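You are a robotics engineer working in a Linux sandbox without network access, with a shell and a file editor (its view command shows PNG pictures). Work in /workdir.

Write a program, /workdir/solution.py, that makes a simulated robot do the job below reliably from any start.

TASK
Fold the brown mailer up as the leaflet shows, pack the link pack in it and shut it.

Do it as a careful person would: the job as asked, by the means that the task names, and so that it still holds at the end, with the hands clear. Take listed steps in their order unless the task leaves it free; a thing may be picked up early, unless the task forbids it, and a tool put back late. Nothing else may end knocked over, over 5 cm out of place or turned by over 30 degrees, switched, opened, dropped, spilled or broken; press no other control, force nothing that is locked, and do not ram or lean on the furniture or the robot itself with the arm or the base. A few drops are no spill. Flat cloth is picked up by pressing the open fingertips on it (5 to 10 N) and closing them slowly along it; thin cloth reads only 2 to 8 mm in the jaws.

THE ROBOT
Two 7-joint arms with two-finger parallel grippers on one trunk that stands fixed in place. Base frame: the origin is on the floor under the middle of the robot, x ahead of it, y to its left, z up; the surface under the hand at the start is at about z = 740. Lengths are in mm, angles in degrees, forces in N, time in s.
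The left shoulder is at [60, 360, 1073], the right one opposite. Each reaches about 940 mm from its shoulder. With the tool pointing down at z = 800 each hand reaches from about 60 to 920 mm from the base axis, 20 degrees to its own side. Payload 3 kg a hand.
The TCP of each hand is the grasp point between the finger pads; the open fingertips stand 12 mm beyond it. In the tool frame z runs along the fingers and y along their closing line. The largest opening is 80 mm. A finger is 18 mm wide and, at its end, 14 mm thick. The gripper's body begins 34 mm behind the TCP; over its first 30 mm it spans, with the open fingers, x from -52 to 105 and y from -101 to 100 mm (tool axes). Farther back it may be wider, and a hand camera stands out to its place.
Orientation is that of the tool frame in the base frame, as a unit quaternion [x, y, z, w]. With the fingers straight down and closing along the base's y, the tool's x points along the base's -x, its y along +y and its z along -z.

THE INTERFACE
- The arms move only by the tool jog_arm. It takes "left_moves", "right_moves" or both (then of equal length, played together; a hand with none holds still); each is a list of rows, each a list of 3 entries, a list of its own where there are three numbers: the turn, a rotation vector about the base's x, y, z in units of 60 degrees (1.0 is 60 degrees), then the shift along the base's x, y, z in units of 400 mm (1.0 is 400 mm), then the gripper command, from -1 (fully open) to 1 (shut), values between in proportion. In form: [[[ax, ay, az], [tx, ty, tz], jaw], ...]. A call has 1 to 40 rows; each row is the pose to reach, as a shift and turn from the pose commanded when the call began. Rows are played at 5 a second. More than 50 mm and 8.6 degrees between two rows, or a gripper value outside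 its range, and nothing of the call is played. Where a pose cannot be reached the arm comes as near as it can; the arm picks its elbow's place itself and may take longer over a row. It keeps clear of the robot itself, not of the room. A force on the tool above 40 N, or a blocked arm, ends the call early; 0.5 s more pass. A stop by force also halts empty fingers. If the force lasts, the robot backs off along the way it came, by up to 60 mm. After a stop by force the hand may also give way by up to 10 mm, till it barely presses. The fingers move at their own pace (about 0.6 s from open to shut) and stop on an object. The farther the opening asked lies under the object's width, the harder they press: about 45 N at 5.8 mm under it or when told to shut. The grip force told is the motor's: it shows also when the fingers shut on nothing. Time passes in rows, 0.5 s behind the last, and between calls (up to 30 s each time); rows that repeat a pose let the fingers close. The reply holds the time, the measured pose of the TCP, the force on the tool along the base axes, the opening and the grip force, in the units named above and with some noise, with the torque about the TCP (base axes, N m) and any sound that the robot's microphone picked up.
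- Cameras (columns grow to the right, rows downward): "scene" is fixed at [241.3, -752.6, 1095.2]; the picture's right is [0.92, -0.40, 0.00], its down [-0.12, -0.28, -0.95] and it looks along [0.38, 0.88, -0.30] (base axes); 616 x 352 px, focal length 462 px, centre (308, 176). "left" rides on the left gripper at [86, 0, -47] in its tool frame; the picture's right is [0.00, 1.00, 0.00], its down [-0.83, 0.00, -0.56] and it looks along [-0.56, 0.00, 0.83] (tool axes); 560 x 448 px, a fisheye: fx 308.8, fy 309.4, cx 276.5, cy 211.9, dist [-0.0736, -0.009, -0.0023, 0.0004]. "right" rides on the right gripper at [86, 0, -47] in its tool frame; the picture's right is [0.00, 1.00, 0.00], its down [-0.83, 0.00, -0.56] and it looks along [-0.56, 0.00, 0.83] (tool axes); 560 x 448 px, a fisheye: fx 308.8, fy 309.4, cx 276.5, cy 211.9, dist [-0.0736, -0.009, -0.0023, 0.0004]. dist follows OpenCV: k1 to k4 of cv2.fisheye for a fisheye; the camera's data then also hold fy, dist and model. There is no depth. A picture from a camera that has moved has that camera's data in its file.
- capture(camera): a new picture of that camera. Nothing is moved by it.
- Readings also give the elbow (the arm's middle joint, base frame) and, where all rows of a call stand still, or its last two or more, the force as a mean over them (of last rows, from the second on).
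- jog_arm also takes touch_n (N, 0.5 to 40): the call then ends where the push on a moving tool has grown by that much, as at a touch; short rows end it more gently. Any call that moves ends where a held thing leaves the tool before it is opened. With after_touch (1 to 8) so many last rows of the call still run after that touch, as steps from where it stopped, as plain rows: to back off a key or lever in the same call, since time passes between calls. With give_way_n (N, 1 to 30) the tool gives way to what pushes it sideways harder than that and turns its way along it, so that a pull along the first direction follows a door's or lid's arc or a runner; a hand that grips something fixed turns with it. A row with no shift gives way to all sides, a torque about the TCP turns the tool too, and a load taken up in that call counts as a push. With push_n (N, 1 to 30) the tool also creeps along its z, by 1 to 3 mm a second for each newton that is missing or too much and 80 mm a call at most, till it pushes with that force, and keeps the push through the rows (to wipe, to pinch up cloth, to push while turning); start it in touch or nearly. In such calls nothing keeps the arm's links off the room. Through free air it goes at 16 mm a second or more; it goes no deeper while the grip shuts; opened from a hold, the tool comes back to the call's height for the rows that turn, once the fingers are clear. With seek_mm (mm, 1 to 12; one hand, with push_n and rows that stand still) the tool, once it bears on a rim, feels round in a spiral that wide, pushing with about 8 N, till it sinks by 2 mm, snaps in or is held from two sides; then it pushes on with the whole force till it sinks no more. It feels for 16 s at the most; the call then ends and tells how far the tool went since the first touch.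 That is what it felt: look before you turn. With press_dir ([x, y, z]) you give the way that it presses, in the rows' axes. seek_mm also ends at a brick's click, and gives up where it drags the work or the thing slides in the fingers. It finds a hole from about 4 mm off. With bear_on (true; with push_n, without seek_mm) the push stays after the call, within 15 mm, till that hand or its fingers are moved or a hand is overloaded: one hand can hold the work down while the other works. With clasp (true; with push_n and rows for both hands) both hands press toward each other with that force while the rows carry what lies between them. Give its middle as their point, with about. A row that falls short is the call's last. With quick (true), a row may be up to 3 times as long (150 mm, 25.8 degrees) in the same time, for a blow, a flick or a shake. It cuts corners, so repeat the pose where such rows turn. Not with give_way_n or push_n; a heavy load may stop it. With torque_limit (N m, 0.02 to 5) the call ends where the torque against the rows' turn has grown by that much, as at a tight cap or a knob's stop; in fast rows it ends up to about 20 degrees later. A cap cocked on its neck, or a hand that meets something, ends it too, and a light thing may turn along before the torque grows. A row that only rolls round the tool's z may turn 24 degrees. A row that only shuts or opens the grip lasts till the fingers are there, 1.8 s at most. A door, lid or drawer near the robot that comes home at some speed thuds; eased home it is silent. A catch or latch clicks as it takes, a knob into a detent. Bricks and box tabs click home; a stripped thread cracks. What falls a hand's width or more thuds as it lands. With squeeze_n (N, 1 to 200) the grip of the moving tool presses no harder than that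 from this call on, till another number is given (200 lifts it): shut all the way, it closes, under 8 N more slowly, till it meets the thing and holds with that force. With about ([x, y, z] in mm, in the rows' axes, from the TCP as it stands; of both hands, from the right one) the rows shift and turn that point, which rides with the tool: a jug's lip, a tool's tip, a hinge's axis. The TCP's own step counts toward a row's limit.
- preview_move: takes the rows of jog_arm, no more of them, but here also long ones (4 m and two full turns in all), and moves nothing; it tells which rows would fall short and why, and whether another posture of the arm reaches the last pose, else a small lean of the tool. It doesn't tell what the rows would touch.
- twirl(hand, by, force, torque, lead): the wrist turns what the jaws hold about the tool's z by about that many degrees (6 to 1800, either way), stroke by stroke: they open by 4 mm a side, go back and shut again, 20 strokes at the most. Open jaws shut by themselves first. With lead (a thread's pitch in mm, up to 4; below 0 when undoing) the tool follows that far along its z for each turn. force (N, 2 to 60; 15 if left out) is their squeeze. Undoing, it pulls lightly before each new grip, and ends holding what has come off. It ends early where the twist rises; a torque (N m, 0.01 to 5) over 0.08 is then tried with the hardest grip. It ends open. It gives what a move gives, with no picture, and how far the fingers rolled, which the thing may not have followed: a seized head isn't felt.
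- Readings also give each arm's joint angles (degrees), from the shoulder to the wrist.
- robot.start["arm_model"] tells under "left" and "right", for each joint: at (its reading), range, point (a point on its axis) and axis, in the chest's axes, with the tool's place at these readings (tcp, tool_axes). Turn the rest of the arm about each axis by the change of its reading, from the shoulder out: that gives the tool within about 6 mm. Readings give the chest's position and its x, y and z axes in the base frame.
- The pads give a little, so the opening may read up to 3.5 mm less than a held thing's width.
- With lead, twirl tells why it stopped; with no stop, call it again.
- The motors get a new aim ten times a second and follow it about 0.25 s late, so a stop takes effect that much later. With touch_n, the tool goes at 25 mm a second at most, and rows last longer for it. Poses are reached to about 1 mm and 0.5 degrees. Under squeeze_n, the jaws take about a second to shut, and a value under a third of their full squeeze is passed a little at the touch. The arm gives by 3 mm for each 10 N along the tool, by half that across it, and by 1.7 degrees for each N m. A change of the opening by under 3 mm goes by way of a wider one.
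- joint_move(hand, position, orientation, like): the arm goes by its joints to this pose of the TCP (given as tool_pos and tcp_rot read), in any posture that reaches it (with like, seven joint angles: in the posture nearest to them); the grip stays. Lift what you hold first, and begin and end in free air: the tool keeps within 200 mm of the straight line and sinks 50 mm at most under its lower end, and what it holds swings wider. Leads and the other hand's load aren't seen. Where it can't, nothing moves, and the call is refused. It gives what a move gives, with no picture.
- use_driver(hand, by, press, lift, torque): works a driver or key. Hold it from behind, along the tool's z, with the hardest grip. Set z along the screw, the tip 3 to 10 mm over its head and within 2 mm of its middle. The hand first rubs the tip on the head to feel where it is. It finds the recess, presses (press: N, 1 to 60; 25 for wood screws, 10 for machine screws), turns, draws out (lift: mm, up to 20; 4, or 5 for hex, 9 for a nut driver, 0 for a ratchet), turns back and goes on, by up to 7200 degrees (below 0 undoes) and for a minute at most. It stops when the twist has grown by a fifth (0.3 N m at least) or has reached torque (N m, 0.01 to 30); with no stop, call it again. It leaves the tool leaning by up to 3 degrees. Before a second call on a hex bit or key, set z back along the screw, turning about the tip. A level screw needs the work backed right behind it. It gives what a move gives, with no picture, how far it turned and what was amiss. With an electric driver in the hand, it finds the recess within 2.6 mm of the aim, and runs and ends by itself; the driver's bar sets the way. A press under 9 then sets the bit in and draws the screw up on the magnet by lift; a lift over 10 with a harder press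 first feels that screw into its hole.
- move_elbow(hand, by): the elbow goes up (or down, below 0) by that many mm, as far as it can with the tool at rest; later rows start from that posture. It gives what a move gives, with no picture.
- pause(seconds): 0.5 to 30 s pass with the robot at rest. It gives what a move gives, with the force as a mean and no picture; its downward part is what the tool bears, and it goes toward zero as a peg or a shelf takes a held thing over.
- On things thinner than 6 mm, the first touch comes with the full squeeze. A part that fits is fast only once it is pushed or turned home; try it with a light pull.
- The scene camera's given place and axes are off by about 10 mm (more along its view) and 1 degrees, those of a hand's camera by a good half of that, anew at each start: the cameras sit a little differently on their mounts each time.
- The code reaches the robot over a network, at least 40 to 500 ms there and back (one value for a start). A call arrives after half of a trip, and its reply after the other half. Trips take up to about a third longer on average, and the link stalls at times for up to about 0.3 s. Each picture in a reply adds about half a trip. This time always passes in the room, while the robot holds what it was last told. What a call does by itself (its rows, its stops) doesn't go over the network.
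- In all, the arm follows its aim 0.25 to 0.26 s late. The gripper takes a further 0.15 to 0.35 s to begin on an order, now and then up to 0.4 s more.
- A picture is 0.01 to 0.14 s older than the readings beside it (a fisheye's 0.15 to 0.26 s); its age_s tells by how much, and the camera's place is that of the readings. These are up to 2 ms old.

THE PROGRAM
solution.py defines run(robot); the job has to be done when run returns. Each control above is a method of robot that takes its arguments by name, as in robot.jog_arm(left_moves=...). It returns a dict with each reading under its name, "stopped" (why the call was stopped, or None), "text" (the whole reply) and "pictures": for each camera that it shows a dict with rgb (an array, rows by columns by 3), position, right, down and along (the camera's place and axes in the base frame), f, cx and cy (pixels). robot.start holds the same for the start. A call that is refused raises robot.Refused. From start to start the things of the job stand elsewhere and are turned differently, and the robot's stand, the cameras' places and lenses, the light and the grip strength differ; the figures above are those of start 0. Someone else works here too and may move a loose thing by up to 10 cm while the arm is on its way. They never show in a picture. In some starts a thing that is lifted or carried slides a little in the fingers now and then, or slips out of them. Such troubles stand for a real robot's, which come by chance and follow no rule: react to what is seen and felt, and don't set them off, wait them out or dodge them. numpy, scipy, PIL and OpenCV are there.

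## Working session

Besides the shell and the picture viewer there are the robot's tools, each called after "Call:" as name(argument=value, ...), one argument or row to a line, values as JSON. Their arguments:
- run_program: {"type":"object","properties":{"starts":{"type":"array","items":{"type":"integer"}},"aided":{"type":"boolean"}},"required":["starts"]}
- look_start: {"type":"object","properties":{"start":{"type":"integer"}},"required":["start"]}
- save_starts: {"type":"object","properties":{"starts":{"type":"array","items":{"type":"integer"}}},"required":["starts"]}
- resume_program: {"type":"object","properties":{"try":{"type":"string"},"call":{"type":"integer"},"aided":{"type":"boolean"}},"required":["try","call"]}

Start 0 reads:
time: 0.0
left_tool_pos: [625.0, 233.1, 1075.6]
left_tcp_rot: [0.0, 1.0, 0.0, 0.0]
left_ft_force: [-0.1, 0.6, 0.4]
left_wrist_torque: [0.01, -0.02, 0.0]
left_grip_width: 79.9
left_grasp_force: 0.0
left_joint angles: [7.7, 5.2, 5.2, 111.3, -0.5, 63.5, 13.1]
left_elbow: [166.5, 338.3, 1380.1]
right_tool_pos: [580.3, -240.5, 1078.2]
right_tcp_rot: [0.0, 1.0, 0.0, 0.0]
right_ft_force: [0.2, -0.2, -0.1]
right_wrist_torque: [-0.01, 0.01, 0.01]
right_grip_width: 80.0
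right_grasp_force: 0.0
right_joint angles: [8.1, -2.7, 4.8, 120.6, 0.2, 62.0, 12.7]
right_elbow: [124.9, -345.4, 1393.4]
chest position: [-0.1, 0.0, 1073.1]
chest axes: [[1.0, 0.0004, 0.0], [-0.0004, 1.0, 0.0], [0.0, 0.0, 1.0]]
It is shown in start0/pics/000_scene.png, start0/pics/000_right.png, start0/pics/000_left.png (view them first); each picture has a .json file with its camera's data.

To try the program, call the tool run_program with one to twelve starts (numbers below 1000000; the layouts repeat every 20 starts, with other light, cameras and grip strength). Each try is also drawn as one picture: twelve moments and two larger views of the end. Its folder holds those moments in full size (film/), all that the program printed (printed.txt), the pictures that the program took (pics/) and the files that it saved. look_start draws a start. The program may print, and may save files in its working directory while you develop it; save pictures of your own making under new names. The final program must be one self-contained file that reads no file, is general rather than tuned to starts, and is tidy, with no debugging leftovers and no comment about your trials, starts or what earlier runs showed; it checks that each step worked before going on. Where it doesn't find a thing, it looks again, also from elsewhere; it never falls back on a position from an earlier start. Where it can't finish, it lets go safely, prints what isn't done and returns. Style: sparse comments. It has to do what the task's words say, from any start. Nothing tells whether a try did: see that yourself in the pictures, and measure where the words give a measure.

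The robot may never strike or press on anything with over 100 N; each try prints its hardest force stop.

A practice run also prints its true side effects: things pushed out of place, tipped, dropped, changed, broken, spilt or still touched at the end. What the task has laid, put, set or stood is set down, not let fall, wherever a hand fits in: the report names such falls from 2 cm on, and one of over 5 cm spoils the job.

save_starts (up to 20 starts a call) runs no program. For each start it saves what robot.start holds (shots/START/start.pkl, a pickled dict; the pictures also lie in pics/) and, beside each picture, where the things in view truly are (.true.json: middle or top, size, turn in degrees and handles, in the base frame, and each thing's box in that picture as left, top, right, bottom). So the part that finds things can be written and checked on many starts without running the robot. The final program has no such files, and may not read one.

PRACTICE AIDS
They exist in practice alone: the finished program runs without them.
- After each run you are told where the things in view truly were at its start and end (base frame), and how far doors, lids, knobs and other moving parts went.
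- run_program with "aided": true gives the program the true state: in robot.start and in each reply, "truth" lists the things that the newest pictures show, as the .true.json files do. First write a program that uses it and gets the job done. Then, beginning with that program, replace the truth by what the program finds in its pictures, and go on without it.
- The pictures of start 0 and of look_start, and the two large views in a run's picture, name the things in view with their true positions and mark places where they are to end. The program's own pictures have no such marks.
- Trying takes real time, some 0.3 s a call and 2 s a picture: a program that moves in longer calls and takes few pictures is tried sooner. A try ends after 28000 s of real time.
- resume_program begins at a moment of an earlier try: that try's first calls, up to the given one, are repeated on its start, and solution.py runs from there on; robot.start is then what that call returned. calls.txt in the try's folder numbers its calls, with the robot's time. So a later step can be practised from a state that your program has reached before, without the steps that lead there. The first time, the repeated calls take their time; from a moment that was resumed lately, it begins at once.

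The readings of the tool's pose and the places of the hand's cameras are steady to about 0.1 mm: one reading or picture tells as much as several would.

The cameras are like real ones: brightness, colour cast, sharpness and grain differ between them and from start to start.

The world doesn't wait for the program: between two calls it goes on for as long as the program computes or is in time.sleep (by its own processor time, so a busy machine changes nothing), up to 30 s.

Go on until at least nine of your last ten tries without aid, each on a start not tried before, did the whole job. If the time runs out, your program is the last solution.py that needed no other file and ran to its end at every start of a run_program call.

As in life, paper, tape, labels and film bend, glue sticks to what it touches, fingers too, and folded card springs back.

```bash
cd /workdir; ls -laR . | head -50; cat start0/pics/*.json; nproc; free -g; python3 -V
```

```text
.:
total 16
drwxr-xr-x  4 agent agent 4096 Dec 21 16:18 .
drwxr-xr-x 22 root  root  4096 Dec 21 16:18 ..
drwxr-xr-x  2 agent agent 4096 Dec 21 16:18 pics
drwxr-xr-x  3 agent agent 4096 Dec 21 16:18 start0

./pics:
total 8
drwxr-xr-x 2 agent agent 4096 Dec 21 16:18 .
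drwxr-xr-x 4 agent agent 4096 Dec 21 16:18 ..

./start0:
total 12
drwxr-xr-x 3 agent agent 4096 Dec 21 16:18 .
drwxr-xr-x 4 agent agent 4096 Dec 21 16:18 ..
drwxr-xr-x 2 agent agent 4096 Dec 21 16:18 pics

./start0/pics:
total 892
drwxr-xr-x 2 agent agent   4096 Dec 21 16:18 .
drwxr-xr-x 3 agent agent   4096 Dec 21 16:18 ..
-rw-r--r-- 1 agent agent    270 Jan  1  1970 000_left.json
-rw-r--r-- 1 agent agent 301547 Jan  1  1970 000_left.png
-rw-r--r-- 1 agent agent    273 Jan  1  1970 000_right.json
-rw-r--r-- 1 agent agent 300861 Jan  1  1970 000_right.png
-rw-r--r-- 1 agent agent    197 Jan  1  1970 000_scene.json
-rw-r--r-- 1 agent agent 284077 Jan  1  1970 000_scene.png
{"position": [539.5, 232.2, 1123.7], "right": [-0.0004, 1.0, -0.0001], "down": [0.8269, 0.0005, 0.5625], "along": [0.5625, 0.0001, -0.8269], "f": 308.8, "cx": 276.5, "cy": 211.9, "fy": 309.4, "dist": [-0.0736, -0.009, -0.0023, 0.0004], "model": "fisheye", "age_s": 0.23}{"position": [494.4, -240.3, 1126.1], "right": [-0.0005, 1.0, -0.0004], "down": [0.8266, 0.0007, 0.5629], "along": [0.5629, -0.0001, -0.8266], "f": 308.8, "cx": 276.5, "cy": 211.9, "fy": 309.4, "dist": [-0.0736, -0.009, -0.0023, 0.0004], "model": "fisheye", "age_s": 0.253}{"position": [241.3, -752.6, 1095.2], "right": [0.9184, -0.3956, 0.0], "down": [-0.1191, -0.2766, -0.9536], "along": [0.3772, 0.8758, -0.3012], "f": 461.6, "cx": 308.0, "cy": 176.0, "age_s": 0.032}2
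               total        used        free      shared  buff/cache   available
Mem:               3           0           3           0           0           3
Swap:              0           0           0
Python 3.13.15
```

View /workdir/start0/pics/000_scene.png

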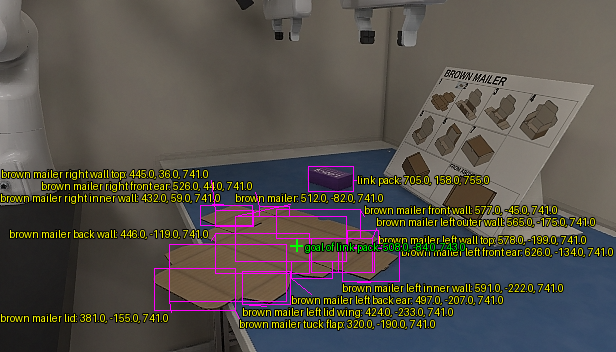

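View /workdir/start0/pics/000_left.png

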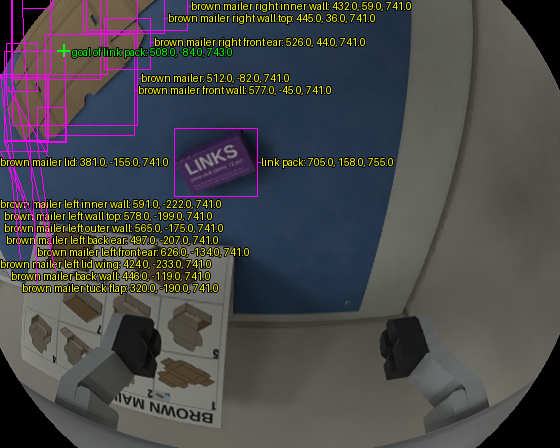

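View /workdir/start0/pics/000_right.png

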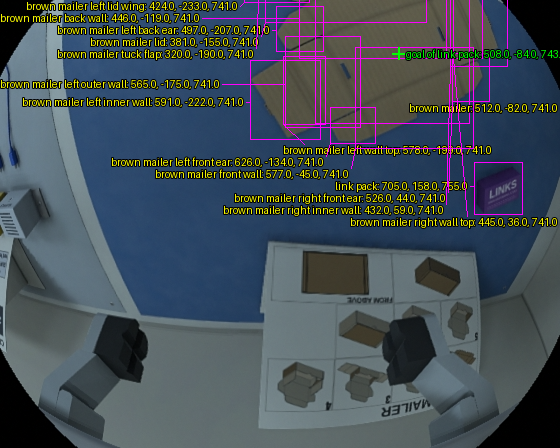

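Call:
save_starts(
  starts=[0,1,2,3,4,5,6,7,8,9,10,11,12,13,14,15,16,17,18,19],
)

```text
shots/0: start.pkl, pics/000_scene.true.json, pics/000_right.true.json, pics/000_left.true.json
shots/1: start.pkl, pics/000_scene.true.json, pics/000_right.true.json, pics/000_left.true.json
shots/2: start.pkl, pics/000_scene.true.json, pics/000_right.true.json, pics/000_left.true.json
shots/3: start.pkl, pics/000_scene.true.json, pics/000_right.true.json, pics/000_left.true.json
shots/4: start.pkl, pics/000_scene.true.json, pics/000_right.true.json, pics/000_left.true.json
shots/5: start.pkl, pics/000_scene.true.json, pics/000_right.true.json, pics/000_left.true.json
shots/6: start.pkl, pics/000_scene.true.json, pics/000_right.true.json, pics/000_left.true.json
shots/7: start.pkl, pics/000_scene.true.json, pics/000_right.true.json, pics/000_left.true.json
shots/8: start.pkl, pics/000_scene.true.json, pics/000_right.true.json, pics/000_left.true.json
shots/9: start.pkl, pics/000_scene.true.json, pics/000_right.true.json, pics/000_left.true.json
shots/10: start.pkl, pics/000_scene.true.json, pics/000_right.true.json, pics/000_left.true.json
shots/11: start.pkl, pics/000_scene.true.json, pics/000_right.true.json, pics/000_left.true.json
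shots/12: start.pkl, pics/000_scene.true.json, pics/000_right.true.json, pics/000_left.true.json
shots/13: start.pkl, pics/000_scene.true.json, pics/000_right.true.json, pics/000_left.true.json
shots/14: start.pkl, pics/000_scene.true.json, pics/000_right.true.json, pics/000_left.true.json
shots/15: start.pkl, pics/000_scene.true.json, pics/000_right.true.json, pics/000_left.true.json
shots/16: start.pkl, pics/000_scene.true.json, pics/000_right.true.json, pics/000_left.true.json
shots/17: start.pkl, pics/000_scene.true.json, pics/000_right.true.json, pics/000_left.true.json
shots/18: start.pkl, pics/000_scene.true.json, pics/000_right.true.json, pics/000_left.true.json
shots/19: start.pkl, pics/000_scene.true.json, pics/000_right.true.json, pics/000_left.true.json
```

Call:
look_start(
  start=1,
)

```text
time: 0.0
left_tool_pos: [653.8, 212.0, 979.4]
left_tcp_rot: [0.0, 1.0, 0.0, 0.0]
left_ft_force: [0.0, 1.0, 0.2]
left_wrist_torque: [0.0, 0.01, -0.03]
left_grip_width: 79.9
left_grasp_force: 0.0
left_joint angles: [10.5, 16.5, 3.8, 110.8, -1.3, 52.8, 15.0]
left_elbow: [223.8, 323.4, 1352.6]
right_tool_pos: [609.2, -238.3, 1010.0]
right_tcp_rot: [0.0, 1.0, 0.0, 0.0]
right_ft_force: [1.0, -0.2, -0.1]
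right_wrist_torque: [0.02, -0.01, 0.03]
right_grip_width: 80.0
right_grasp_force: 0.1
right_joint angles: [8.0, 6.2, 4.6, 120.2, -0.6, 53.6, 12.9]
right_elbow: [173.0, -335.3, 1379.2]
chest position: [-0.0, 0.0, 1073.1]
chest axes: [[1.0, 0.0004, 0.0], [-0.0004, 1.0, 0.0], [0.0, 0.0, 1.0]]
pictures: runs/002_start1/pics/000_scene.png, runs/002_start1/pics/000_right.png, runs/002_start1/pics/000_left.png
```

```bash
cd /workdir; ls -R shots/0; python3 -c "
import json
for c in ['scene','right']:
    d=json.load(open(f'shots/0/pics/000_{c}.true.json'))
    print(type(d))
    for x in (d if isinstance(d,list) else d.items()): print(x)
import pickle
s=pickle.load(open('shots/0/start.pkl','rb'))
for k,v in s.items():
    if k!='pictures': print(k,v)
"; pip list 2>/dev/null
```

```text
shots/0:
pics
start.pkl

shots/0/pics:
000_left.json
000_left.png
000_left.true.json
000_right.json
000_right.png
000_right.true.json
000_scene.json
000_scene.png
000_scene.true.json
<class 'dict'>
('time_s', 0.0)
('things', [{'name': 'brown mailer', 'centre': [512.0, -82.0, 741.0], 'size': [166.0, 103.0, 3.0], 'yaw': 119.0, 'tilt': 0, 'foot_top_z': [740.0, 743.0], 'box': [235, 216, 346, 261]}, {'name': 'link pack', 'centre': [705.0, 158.0, 755.0], 'size': [95.0, 52.0, 30.0], 'yaw': 112.0, 'tilt': 0, 'foot_top_z': [740.0, 770.0], 'box': [308, 166, 353, 191]}, {'name': 'brown mailer inside', 'top': [508.0, -84.0, 743.0], 'size': [122.0, 76.0], 'yaw': 119.0}, {'name': 'brown mailer left inner wall', 'centre': [591.0, -222.0, 741.0], 'handles': [[599.0, -236.0, 741.0]], 'moves': 'turns', 'axis': [-0.87, -0.49, 0.0], 'pivot': [580.0, -202.0, 741.0], 'now': -0.0, 'shut_open': [90.0, 0.0], 'box': [342, 248, 399, 281]}, {'name': 'brown mailer left wall top', 'centre': [578.0, -199.0, 741.0], 'moves':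 'turns', 'axis': [-0.87, -0.49, 0.0], 'pivot': [576.0, -196.0, 741.0], 'now': -0.0, 'shut_open': [90.0, 0.0], 'box': [338, 247, 374, 272]}, {'name': 'brown mailer left outer wall', 'centre': [565.0, -175.0, 741.0], 'moves': 'turns', 'axis': [-0.87, -0.49, 0.0], 'pivot': [553.0, -154.0, 741.0], 'now': -0.0, 'shut_open': [90.0, 0.0], 'box': [311, 238, 372, 272]}, {'name': 'brown mailer left back ear', 'centre': [497.0, -207.0, 741.0], 'handles': [[509.0, -220.0, 741.0]], 'moves': 'turns', 'axis': [-0.87, -0.49, 0.0], 'pivot': [485.0, -189.0, 741.0], 'now': 0.0, 'shut_open': [90.0, 0.0], 'box': [291, 261, 332, 278]}, {'name': 'brown mailer left front ear', 'centre': [626.0, -134.0, 741.0], 'handles': [[632.0, -151.0, 741.0]], 'moves': 'turns', 'axis': [-0.87, -0.49, 0.0], 'pivot': [617.0, -114.0, 741.0], 'now': -0.0, 'shut_open': [90.0, 0.0], 'box': [347, 230, 378, 245]}, {'name': 'brown mailer left lid wing', 'centre': [424.0, -233.0, 741.0], 'handles': [[421.0, -251.0, 741.0]], 'moves': 'turns', 'axis': [-0.87, -0.49, 0.0], 'pivot': [418.0, -217.0, 741.0], 'now': 0.0, 'shut_open': [90.0, 0.0], 'box': [242, 271, 290, 304]}, {'name': 'brown mailer back wall', 'centre': [446.0, -119.0, 741.0], 'moves': 'turns', 'axis': [-0.49, 0.87, 0.0], 'pivot': [467.0, -107.0, 741.0], 'now': -0.0, 'shut_open': [90.0, 0.0], 'box': [215, 233, 309, 273]}, {'name': 'brown mailer front wall', 'centre': [577.0, -45.0, 741.0], 'moves': 'turns', 'axis': [0.49, -0.87, 0.0], 'pivot': [556.0, -56.0, 741.0], 'now': 0.0, 'shut_open': [90.0, 0.0], 'box': [276, 209, 360, 238]}, {'name': 'brown mailer right front ear', 'centre': [526.0, 44.0, 741.0], 'handles': [[514.0, 57.0, 741.0]], 'moves': 'turns', 'axis': [0.87, 0.49, 0.0], 'pivot': [539.0, 25.0, 741.0], 'now': -0.0, 'shut_open': [90.0, 0.0], 'box':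 [259, 206, 289, 216]}, {'name': 'brown mailer lid', 'centre': [381.0, -155.0, 741.0], 'moves': 'turns', 'axis': [-0.49, 0.87, 0.0], 'pivot': [425.0, -131.0, 741.0], 'now': -0.0, 'shut_open': [90.0, 0.0], 'box': [169, 244, 286, 301]}, {'name': 'brown mailer right inner wall', 'centre': [432.0, 59.0, 741.0], 'handles': [[424.0, 73.0, 741.0]], 'moves': 'turns', 'axis': [0.87, 0.49, 0.0], 'pivot': [444.0, 39.0, 741.0], 'now': 0.0, 'shut_open': [90.0, 0.0], 'box': [200, 205, 252, 225]}, {'name': 'brown mailer right wall top', 'centre': [445.0, 36.0, 741.0], 'moves': 'turns', 'axis': [0.87, 0.49, 0.0], 'pivot': [447.0, 33.0, 741.0], 'now': 0.0, 'shut_open': [90.0, 0.0], 'box': [215, 210, 253, 226]}, {'name': 'brown mailer tuck flap', 'centre': [320.0, -190.0, 741.0], 'handles': [[309.0, -196.0, 741.0]], 'moves': 'turns', 'axis': [-0.49, 0.87, 0.0], 'pivot': [338.0, -180.0, 741.0], 'now': -0.0, 'shut_open': [90.0, 0.0], 'box': [154, 268, 235, 310]}])
<class 'dict'>
('time_s', 0.0)
('things', [{'name': 'brown mailer', 'centre': [512.0, -82.0, 741.0], 'size': [166.0, 103.0, 3.0], 'yaw': 119.0, 'tilt': 0, 'foot_top_z': [740.0, 743.0], 'box': [315, -22, 469, 123]}, {'name': 'link pack', 'centre': [705.0, 158.0, 755.0], 'size': [95.0, 52.0, 30.0], 'yaw': 112.0, 'tilt': 0, 'foot_top_z': [740.0, 770.0], 'box': [474, 162, 522, 214]}, {'name': 'brown mailer inside', 'top': [508.0, -84.0, 743.0], 'size': [122.0, 76.0], 'yaw': 119.0}, {'name': 'brown mailer left inner wall', 'centre': [591.0, -222.0, 741.0], 'handles': [[599.0, -236.0, 741.0]], 'moves': 'turns', 'axis': [-0.87, -0.49, 0.0], 'pivot': [580.0, -202.0, 741.0], 'now': -0.0, 'shut_open': [90.0, 0.0], 'box': [250, 60, 320, 139]}, {'name': 'brown mailer left wall top', 'centre': [578.0, -199.0, 741.0], 'moves': 'turns', 'axis':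 [-0.87, -0.49, 0.0], 'pivot': [576.0, -196.0, 741.0], 'now': -0.0, 'shut_open': [90.0, 0.0], 'box': [283, 56, 325, 124]}, {'name': 'brown mailer left outer wall', 'centre': [565.0, -175.0, 741.0], 'moves': 'turns', 'axis': [-0.87, -0.49, 0.0], 'pivot': [553.0, -154.0, 741.0], 'now': -0.0, 'shut_open': [90.0, 0.0], 'box': [285, 36, 360, 127]}, {'name': 'brown mailer left back ear', 'centre': [497.0, -207.0, 741.0], 'handles': [[509.0, -220.0, 741.0]], 'moves': 'turns', 'axis': [-0.87, -0.49, 0.0], 'pivot': [485.0, -189.0, 741.0], 'now': 0.0, 'shut_open': [90.0, 0.0], 'box': [276, 6, 323, 51]}, {'name': 'brown mailer left front ear', 'centre': [626.0, -134.0, 741.0], 'handles': [[632.0, -151.0, 741.0]], 'moves': 'turns', 'axis': [-0.87, -0.49, 0.0], 'pivot': [617.0, -114.0, 741.0], 'now': -0.0, 'shut_open': [90.0, 0.0], 'box': [330, 107, 375, 143]}, {'name': 'brown mailer left lid wing', 'centre': [424.0, -233.0, 741.0], 'handles': [[421.0, -251.0, 741.0]], 'moves': 'turns', 'axis': [-0.87, -0.49, 0.0], 'pivot': [418.0, -217.0, 741.0], 'now': 0.0, 'shut_open': [90.0, 0.0], 'box': [244, -51, 309, 2]}, {'name': 'brown mailer back wall', 'centre': [446.0, -119.0, 741.0], 'moves': 'turns', 'axis': [-0.49, 0.87, 0.0], 'pivot': [467.0, -107.0, 741.0], 'now': -0.0, 'shut_open': [90.0, 0.0], 'box': [299, -48, 446, 58]}, {'name': 'brown mailer front wall', 'centre': [577.0, -45.0, 741.0], 'moves': 'turns', 'axis': [0.49, -0.87, 0.0], 'pivot': [556.0, -56.0, 741.0], 'now': 0.0, 'shut_open': [90.0, 0.0], 'box': [355, 47, 473, 148]}, {'name': 'brown mailer right front ear', 'centre': [526.0, 44.0, 741.0], 'handles': [[514.0, 57.0, 741.0]], 'moves': 'turns', 'axis': [0.87, 0.49, 0.0], 'pivot': [539.0, 25.0, 741.0], 'now': -0.0, 'shut_open': [90.0, 0.0], 'box': [452, 53, 489, 101]}, {'name':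 'brown mailer lid', 'centre': [381.0, -155.0, 741.0], 'moves': 'turns', 'axis': [-0.49, 0.87, 0.0], 'pivot': [425.0, -131.0, 741.0], 'now': -0.0, 'shut_open': [90.0, 0.0], 'box': [265, -91, 426, 22]}, {'name': 'brown mailer right inner wall', 'centre': [432.0, 59.0, 741.0], 'handles': [[424.0, 73.0, 741.0]], 'moves': 'turns', 'axis': [0.87, 0.49, 0.0], 'pivot': [444.0, 39.0, 741.0], 'now': 0.0, 'shut_open': [90.0, 0.0], 'box': [450, -17, 507, 66]}, {'name': 'brown mailer right wall top', 'centre': [445.0, 36.0, 741.0], 'moves': 'turns', 'axis': [0.87, 0.49, 0.0], 'pivot': [447.0, 33.0, 741.0], 'now': 0.0, 'shut_open': [90.0, 0.0], 'box': [453, -5, 482, 58]}, {'name': 'brown mailer tuck flap', 'centre': [320.0, -190.0, 741.0], 'handles': [[309.0, -196.0, 741.0]], 'moves': 'turns', 'axis': [-0.49, 0.87, 0.0], 'pivot': [338.0, -180.0, 741.0], 'now': -0.0, 'shut_open': [90.0, 0.0], 'box': [260, -99, 383, -44]}])
stopped None
text time: 0.0
left_tool_pos: [625.0, 233.1, 1075.6]
left_tcp_rot: [0.0, 1.0, 0.0, 0.0]
left_ft_force: [-0.1, 0.6, 0.4]
left_wrist_torque: [0.01, -0.02, 0.0]
left_grip_width: 79.9
left_grasp_force: 0.0
left_joint angles: [7.7, 5.2, 5.2, 111.3, -0.5, 63.5, 13.1]
left_elbow: [166.5, 338.3, 1380.1]
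right_tool_pos: [580.3, -240.5, 1078.2]
right_tcp_rot: [0.0, 1.0, 0.0, 0.0]
right_ft_force: [0.2, -0.2, -0.1]
right_wrist_torque: [-0.01, 0.01, 0.01]
right_grip_width: 80.0
right_grasp_force: 0.0
right_joint angles: [8.1, -2.7, 4.8, 120.6, 0.2, 62.0, 12.7]
right_elbow: [124.9, -345.4, 1393.4]
chest position: [-0.1, 0.0, 1073.1]
chest axes: [[1.0, 0.0004, 0.0], [-0.0004, 1.0, 0.0], [0.0, 0.0, 1.0]]
time 0.0
left_tool_pos [625.0, 233.1, 1075.6]
left_tcp_rot [0.0, 1.0, 0.0, 0.0]
left_ft_force [-0.1, 0.6, 0.4]
left_wrist_torque [0.01, -0.02, 0.0]
left_grip_width 79.9
left_grasp_force 0.0
left_joint angles [7.7, 5.2, 5.2, 111.3, -0.5, 63.5, 13.1]
left_elbow [166.5, 338.3, 1380.1]
right_tool_pos [580.3, -240.5, 1078.2]
right_tcp_rot [0.0, 1.0, 0.0, 0.0]
right_ft_force [0.2, -0.2, -0.1]
right_wrist_torque [-0.01, 0.01, 0.01]
right_grip_width 80.0
right_grasp_force 0.0
right_joint angles [8.1, -2.7, 4.8, 120.6, 0.2, 62.0, 12.7]
right_elbow [124.9, -345.4, 1393.4]
chest position [-0.1, 0.0, 1073.1]
chest axes [[1.0, 0.0004, 0.0], [-0.0004, 1.0, 0.0], [0.0, 0.0, 1.0]]
arm_model {'left': {'at': [7.66, 5.22, 5.16, 111.32, -0.52, 63.49, 13.06], 'range': [[-164.0, 164.0], [-99.0, 99.0], [-164.0, 164.0], [6.0, 174.0], [-164.0, 164.0], [-33.0, 179.0], [-209.0, 119.0]], 'point': [[60.0, 360.0, 0.0], [60.0, 360.0, 0.0], [88.5, 356.2, 314.7], [168.6, 337.9, 307.2], [539.4, 252.8, 209.6], [539.4, 252.8, 209.6], [625.1, 233.0, 102.6]], 'axis': [[0.0, 0.0, -1.0], [0.1333, 0.9911, 0.0], [-0.0902, 0.0121, -0.9959], [0.2215, 0.9751, -0.0082], [-0.8718, 0.2018, 0.4464], [0.2255, 0.9742, 0.0], [0.0001, 0.0, 1.0]], 'slides': [False, False, False, False, False, False, False], 'tcp': [625.1, 233.0, 2.6], 'tool_axes': [[-1.0, -0.0005, 0.0001], [-0.0004, 1.0, 0.0], [-0.0001, 0.0, -1.0]]}, 'right': {'at':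 [8.11, -2.66, 4.75, 120.61, 0.25, 62.04, 12.72], 'range': [[-164.0, 164.0], [-99.0, 99.0], [-164.0, 164.0], [6.0, 174.0], [-164.0, 164.0], [-33.0, 179.0], [-209.0, 119.0]], 'point': [[60.0, -360.0, 0.0], [60.0, -360.0, 0.0], [45.5, -362.1, 315.7], [125.8, -343.7, 319.5], [494.3, -260.0, 212.3], [494.3, -260.0, 212.3], [580.1, -240.6, 105.3]], 'axis': [[0.0, 0.0, 1.0], [-0.1411, 0.99, 0.0], [-0.046, -0.0066, 0.9989], [-0.2226, 0.9749, -0.0038], [0.8615, 0.1948, -0.4689], [-0.2206, 0.9754, 0.0], [0.0001, 0.0, -1.0]], 'slides': [False, False, False, False, False, False, False], 'tcp': [580.1, -240.6, 5.3], 'tool_axes': [[-1.0, -0.0004, -0.0001], [-0.0004, 1.0, 0.0], [0.0001, 0.0, -1.0]]}}
```

View /workdir/shots/0/pics/000_scene.png

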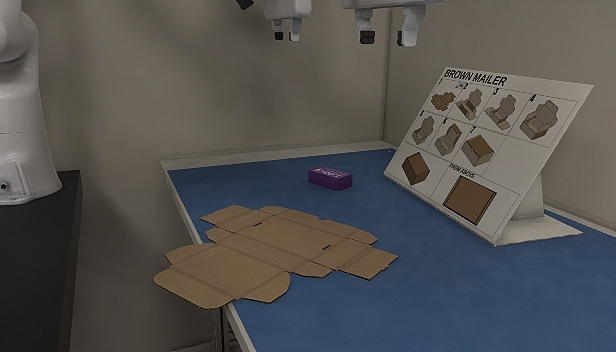

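```bash
cd /workdir; mkdir -p dev; cat > dev/overview.py <<'E'
import json,numpy as np,cv2,pickle
ims=[]
for s in range(20):
    T={}
    for c in ['scene','left','right']:
        for t in json.load(open(f'shots/{s}/pics/000_{c}.true.json'))['things']: T[t['name']]=t
    m=T['brown mailer'];p=T.get('link pack')
    st=pickle.load(open(f'shots/{s}/start.pkl','rb'))
    print(s,m['centre'],m['size'],m['yaw'],'lid',T['brown mailer lid']['centre'],'| pack',p and (p['centre'],p['size'],p['yaw']),T['brown mailer inside']['size'],[k for k in T if not k.startswith('brown') and k!='link pack'], st['chest position'],st['left_tool_pos'],st['right_tool_pos'])
    im=cv2.imread(f'shots/{s}/pics/000_scene.png'); cv2.putText(im,str(s),(5,25),0,1,(0,255,255),2); ims.append(im)
for k in range(2):
    g=ims[k*10:k*10+10]+[np.zeros_like(ims[0])]*2
    cv2.imwrite(f'dev/ov{k}.png',np.vstack([np.hstack(g[i*3:i*3+3]) for i in range(4)]))
E
python3 dev/overview.py
```

```text
0 [512.0, -82.0, 741.0] [166.0, 103.0, 3.0] 119.0 lid [381.0, -155.0, 741.0] | pack ([705.0, 158.0, 755.0], [95.0, 52.0, 30.0], 112.0) [122.0, 76.0] [] [-0.1, 0.0, 1073.1] [625.0, 233.1, 1075.6] [580.3, -240.5, 1078.2]
1 [491.0, -103.0, 741.0] [166.0, 103.0, 3.0] -124.0 lid [615.0, -186.0, 741.0] | pack ([579.0, 228.0, 755.0], [95.0, 52.0, 30.0], 115.0) [122.0, 76.0] ['leaflet'] [-0.0, 0.0, 1073.1] [653.8, 212.0, 979.4] [609.2, -238.3, 1010.0]
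2 [409.0, 27.0, 741.0] [166.0, 103.0, 3.0] -142.0 lid [502.0, -91.0, 741.0] | pack ([502.0, 256.0, 755.0], [95.0, 52.0, 30.0], 55.0) [122.0, 76.0] ['leaflet'] [0.2, 0.1, 1073.0] [415.2, 315.1, 992.8] [620.7, -155.1, 1017.1]
3 [502.0, 66.0, 741.0] [166.0, 103.0, 3.0] -177.0 lid [509.0, -83.0, 741.0] | pack ([399.0, 254.0, 755.0], [95.0, 52.0, 30.0], -56.0) [122.0, 76.0] ['leaflet'] [-0.2, 0.1, 1073.1] [536.6, 390.0, 978.2] [594.8, -143.7, 1026.7]
4 [422.0, -69.0, 741.0] [166.0, 103.0, 3.0] -118.0 lid [554.0, -139.0, 741.0] | pack ([486.0, 260.0, 755.0], [95.0, 52.0, 30.0], -82.0) [122.0, 76.0] ['leaflet'] [-0.1, 0.1, 1072.9] [570.0, 224.7, 1051.2] [568.8, -269.4, 1022.5]
5 [530.0, -34.0, 741.0] [166.0, 103.0, 3.0] -170.0 lid [557.0, -181.0, 741.0] | pack ([593.0, 280.0, 755.0], [95.0, 52.0, 30.0], -172.0) [122.0, 76.0] [] [0.0, 0.1, 1072.9] [545.3, 264.1, 974.7] [510.9, -204.3, 1064.1]
6 [472.0, -36.0, 741.0] [166.0, 103.0, 3.0] -135.0 lid [577.0, -142.0, 741.0] | pack ([579.0, 200.0, 755.0], [95.0, 52.0, 30.0], -85.0) [122.0, 76.0] ['leaflet'] [-0.0, -0.1, 1073.0] [450.9, 266.5, 1022.9] [554.5, -167.1, 1054.8]
7 [560.0, 83.0, 741.0] [166.0, 103.0, 3.0] -148.0 lid [640.0, -43.0, 741.0] | pack ([510.0, 269.0, 755.0], [95.0, 52.0, 30.0], 15.0) [122.0, 76.0] [] [-0.0, -0.0, 1073.1] [454.0, 327.3, 1060.0] [639.3, -132.8, 1049.2]
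8 [411.0, -36.0, 741.0] [166.0, 103.0, 3.0] 32.0 lid [331.0, 91.0, 741.0] | pack ([449.0, 352.0, 755.0], [95.0, 52.0, 30.0], -164.0) [122.0, 76.0] ['leaflet'] [-0.0, -0.1, 1073.0] [454.2, 242.5, 1052.3] [665.3, -125.4, 998.7]
9 [422.0, -45.0, 741.0] [166.0, 103.0, 3.0] 169.0 lid [393.0, -192.0, 741.0] | pack ([577.0, 206.0, 755.0], [95.0, 52.0, 30.0], -28.0) [122.0, 76.0] ['leaflet'] [-0.1, -0.0, 1073.0] [530.8, 226.6, 1007.7] [608.1, -235.9, 1072.0]
10 [456.0, 94.0, 741.0] [166.0, 103.0, 3.0] 178.0 lid [451.0, -56.0, 741.0] | pack ([365.0, 436.0, 755.0], [95.0, 52.0, 30.0], -133.0) [122.0, 76.0] ['leaflet'] [-0.1, -0.1, 1073.0] [398.9, 398.3, 991.2] [616.8, 41.1, 1019.4]
11 [415.0, -59.0, 741.0] [166.0, 103.0, 3.0] -107.0 lid [558.0, -103.0, 741.0] | pack ([398.0, 171.0, 755.0], [95.0, 52.0, 30.0], 110.0) [122.0, 76.0] ['leaflet'] [0.2, 0.0, 1072.9] [619.3, 291.2, 1005.8] [641.7, -207.0, 1044.1]
12 [515.0, -56.0, 741.0] [166.0, 103.0, 3.0] 48.0 lid [404.0, 43.0, 741.0] | pack ([620.0, 176.0, 755.0], [95.0, 52.0, 30.0], -64.0) [122.0, 76.0] [] [0.1, 0.2, 1073.1] [537.3, 230.5, 1051.2] [458.4, -245.1, 1043.1]
13 [512.0, -30.0, 741.0] [166.0, 103.0, 3.0] -72.0 lid [654.0, 15.0, 741.0] | pack ([412.0, 262.0, 755.0], [95.0, 52.0, 30.0], -37.0) [122.0, 76.0] ['leaflet'] [-0.2, 0.1, 1073.1] [513.7, 216.5, 1058.7] [606.9, -232.3, 984.4]
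14 [414.0, -41.0, 741.0] [166.0, 103.0, 3.0] 9.0 lid [391.0, 107.0, 741.0] | pack ([501.0, 265.0, 755.0], [95.0, 52.0, 30.0], 70.0) [122.0, 76.0] ['leaflet'] [-0.0, 0.0, 1073.1] [517.4, 298.0, 1032.9] [566.0, -178.5, 1009.2]
15 [607.0, -3.0, 741.0] [166.0, 103.0, 3.0] 154.0 lid [541.0, -137.0, 741.0] | pack ([518.0, 335.0, 755.0], [95.0, 52.0, 30.0], 89.0) [122.0, 76.0] ['leaflet'] [0.1, -0.0, 1073.1] [525.3, 351.8, 1012.0] [673.5, -161.7, 1078.4]
16 [464.0, -106.0, 741.0] [166.0, 103.0, 3.0] -148.0 lid [543.0, -233.0, 741.0] | pack ([446.0, 184.0, 755.0], [95.0, 52.0, 30.0], -1.0) [122.0, 76.0] [] [0.1, 0.1, 1072.9] [541.8, 214.1, 1001.9] [505.7, -300.0, 976.1]
17 [598.0, -18.0, 742.0] [166.0, 103.0, 3.0] -131.0 lid [710.0, -116.0, 742.0] | pack ([580.0, 340.0, 755.0], [95.0, 52.0, 30.0], -104.0) [122.0, 76.0] [] [0.1, 0.1, 1072.9] [462.0, 255.7, 1046.0] [562.7, -133.0, 1053.6]
18 [521.0, -39.0, 741.0] [166.0, 103.0, 3.0] 167.0 lid [486.0, -184.0, 741.0] | pack ([502.0, 355.0, 755.0], [95.0, 52.0, 30.0], -78.0) [122.0, 76.0] [] [-0.0, 0.0, 1073.0] [557.4, 326.5, 1060.0] [520.5, -173.2, 988.7]
19 [479.0, 0.0, 741.0] [166.0, 103.0, 3.0] 94.0 lid [330.0, -10.0, 741.0] | pack ([473.0, 294.0, 755.0], [95.0, 52.0, 30.0], -28.0) [122.0, 76.0] ['leaflet'] [0.1, 0.1, 1073.2] [558.5, 341.4, 1004.2] [525.1, -91.2, 1007.5]
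```

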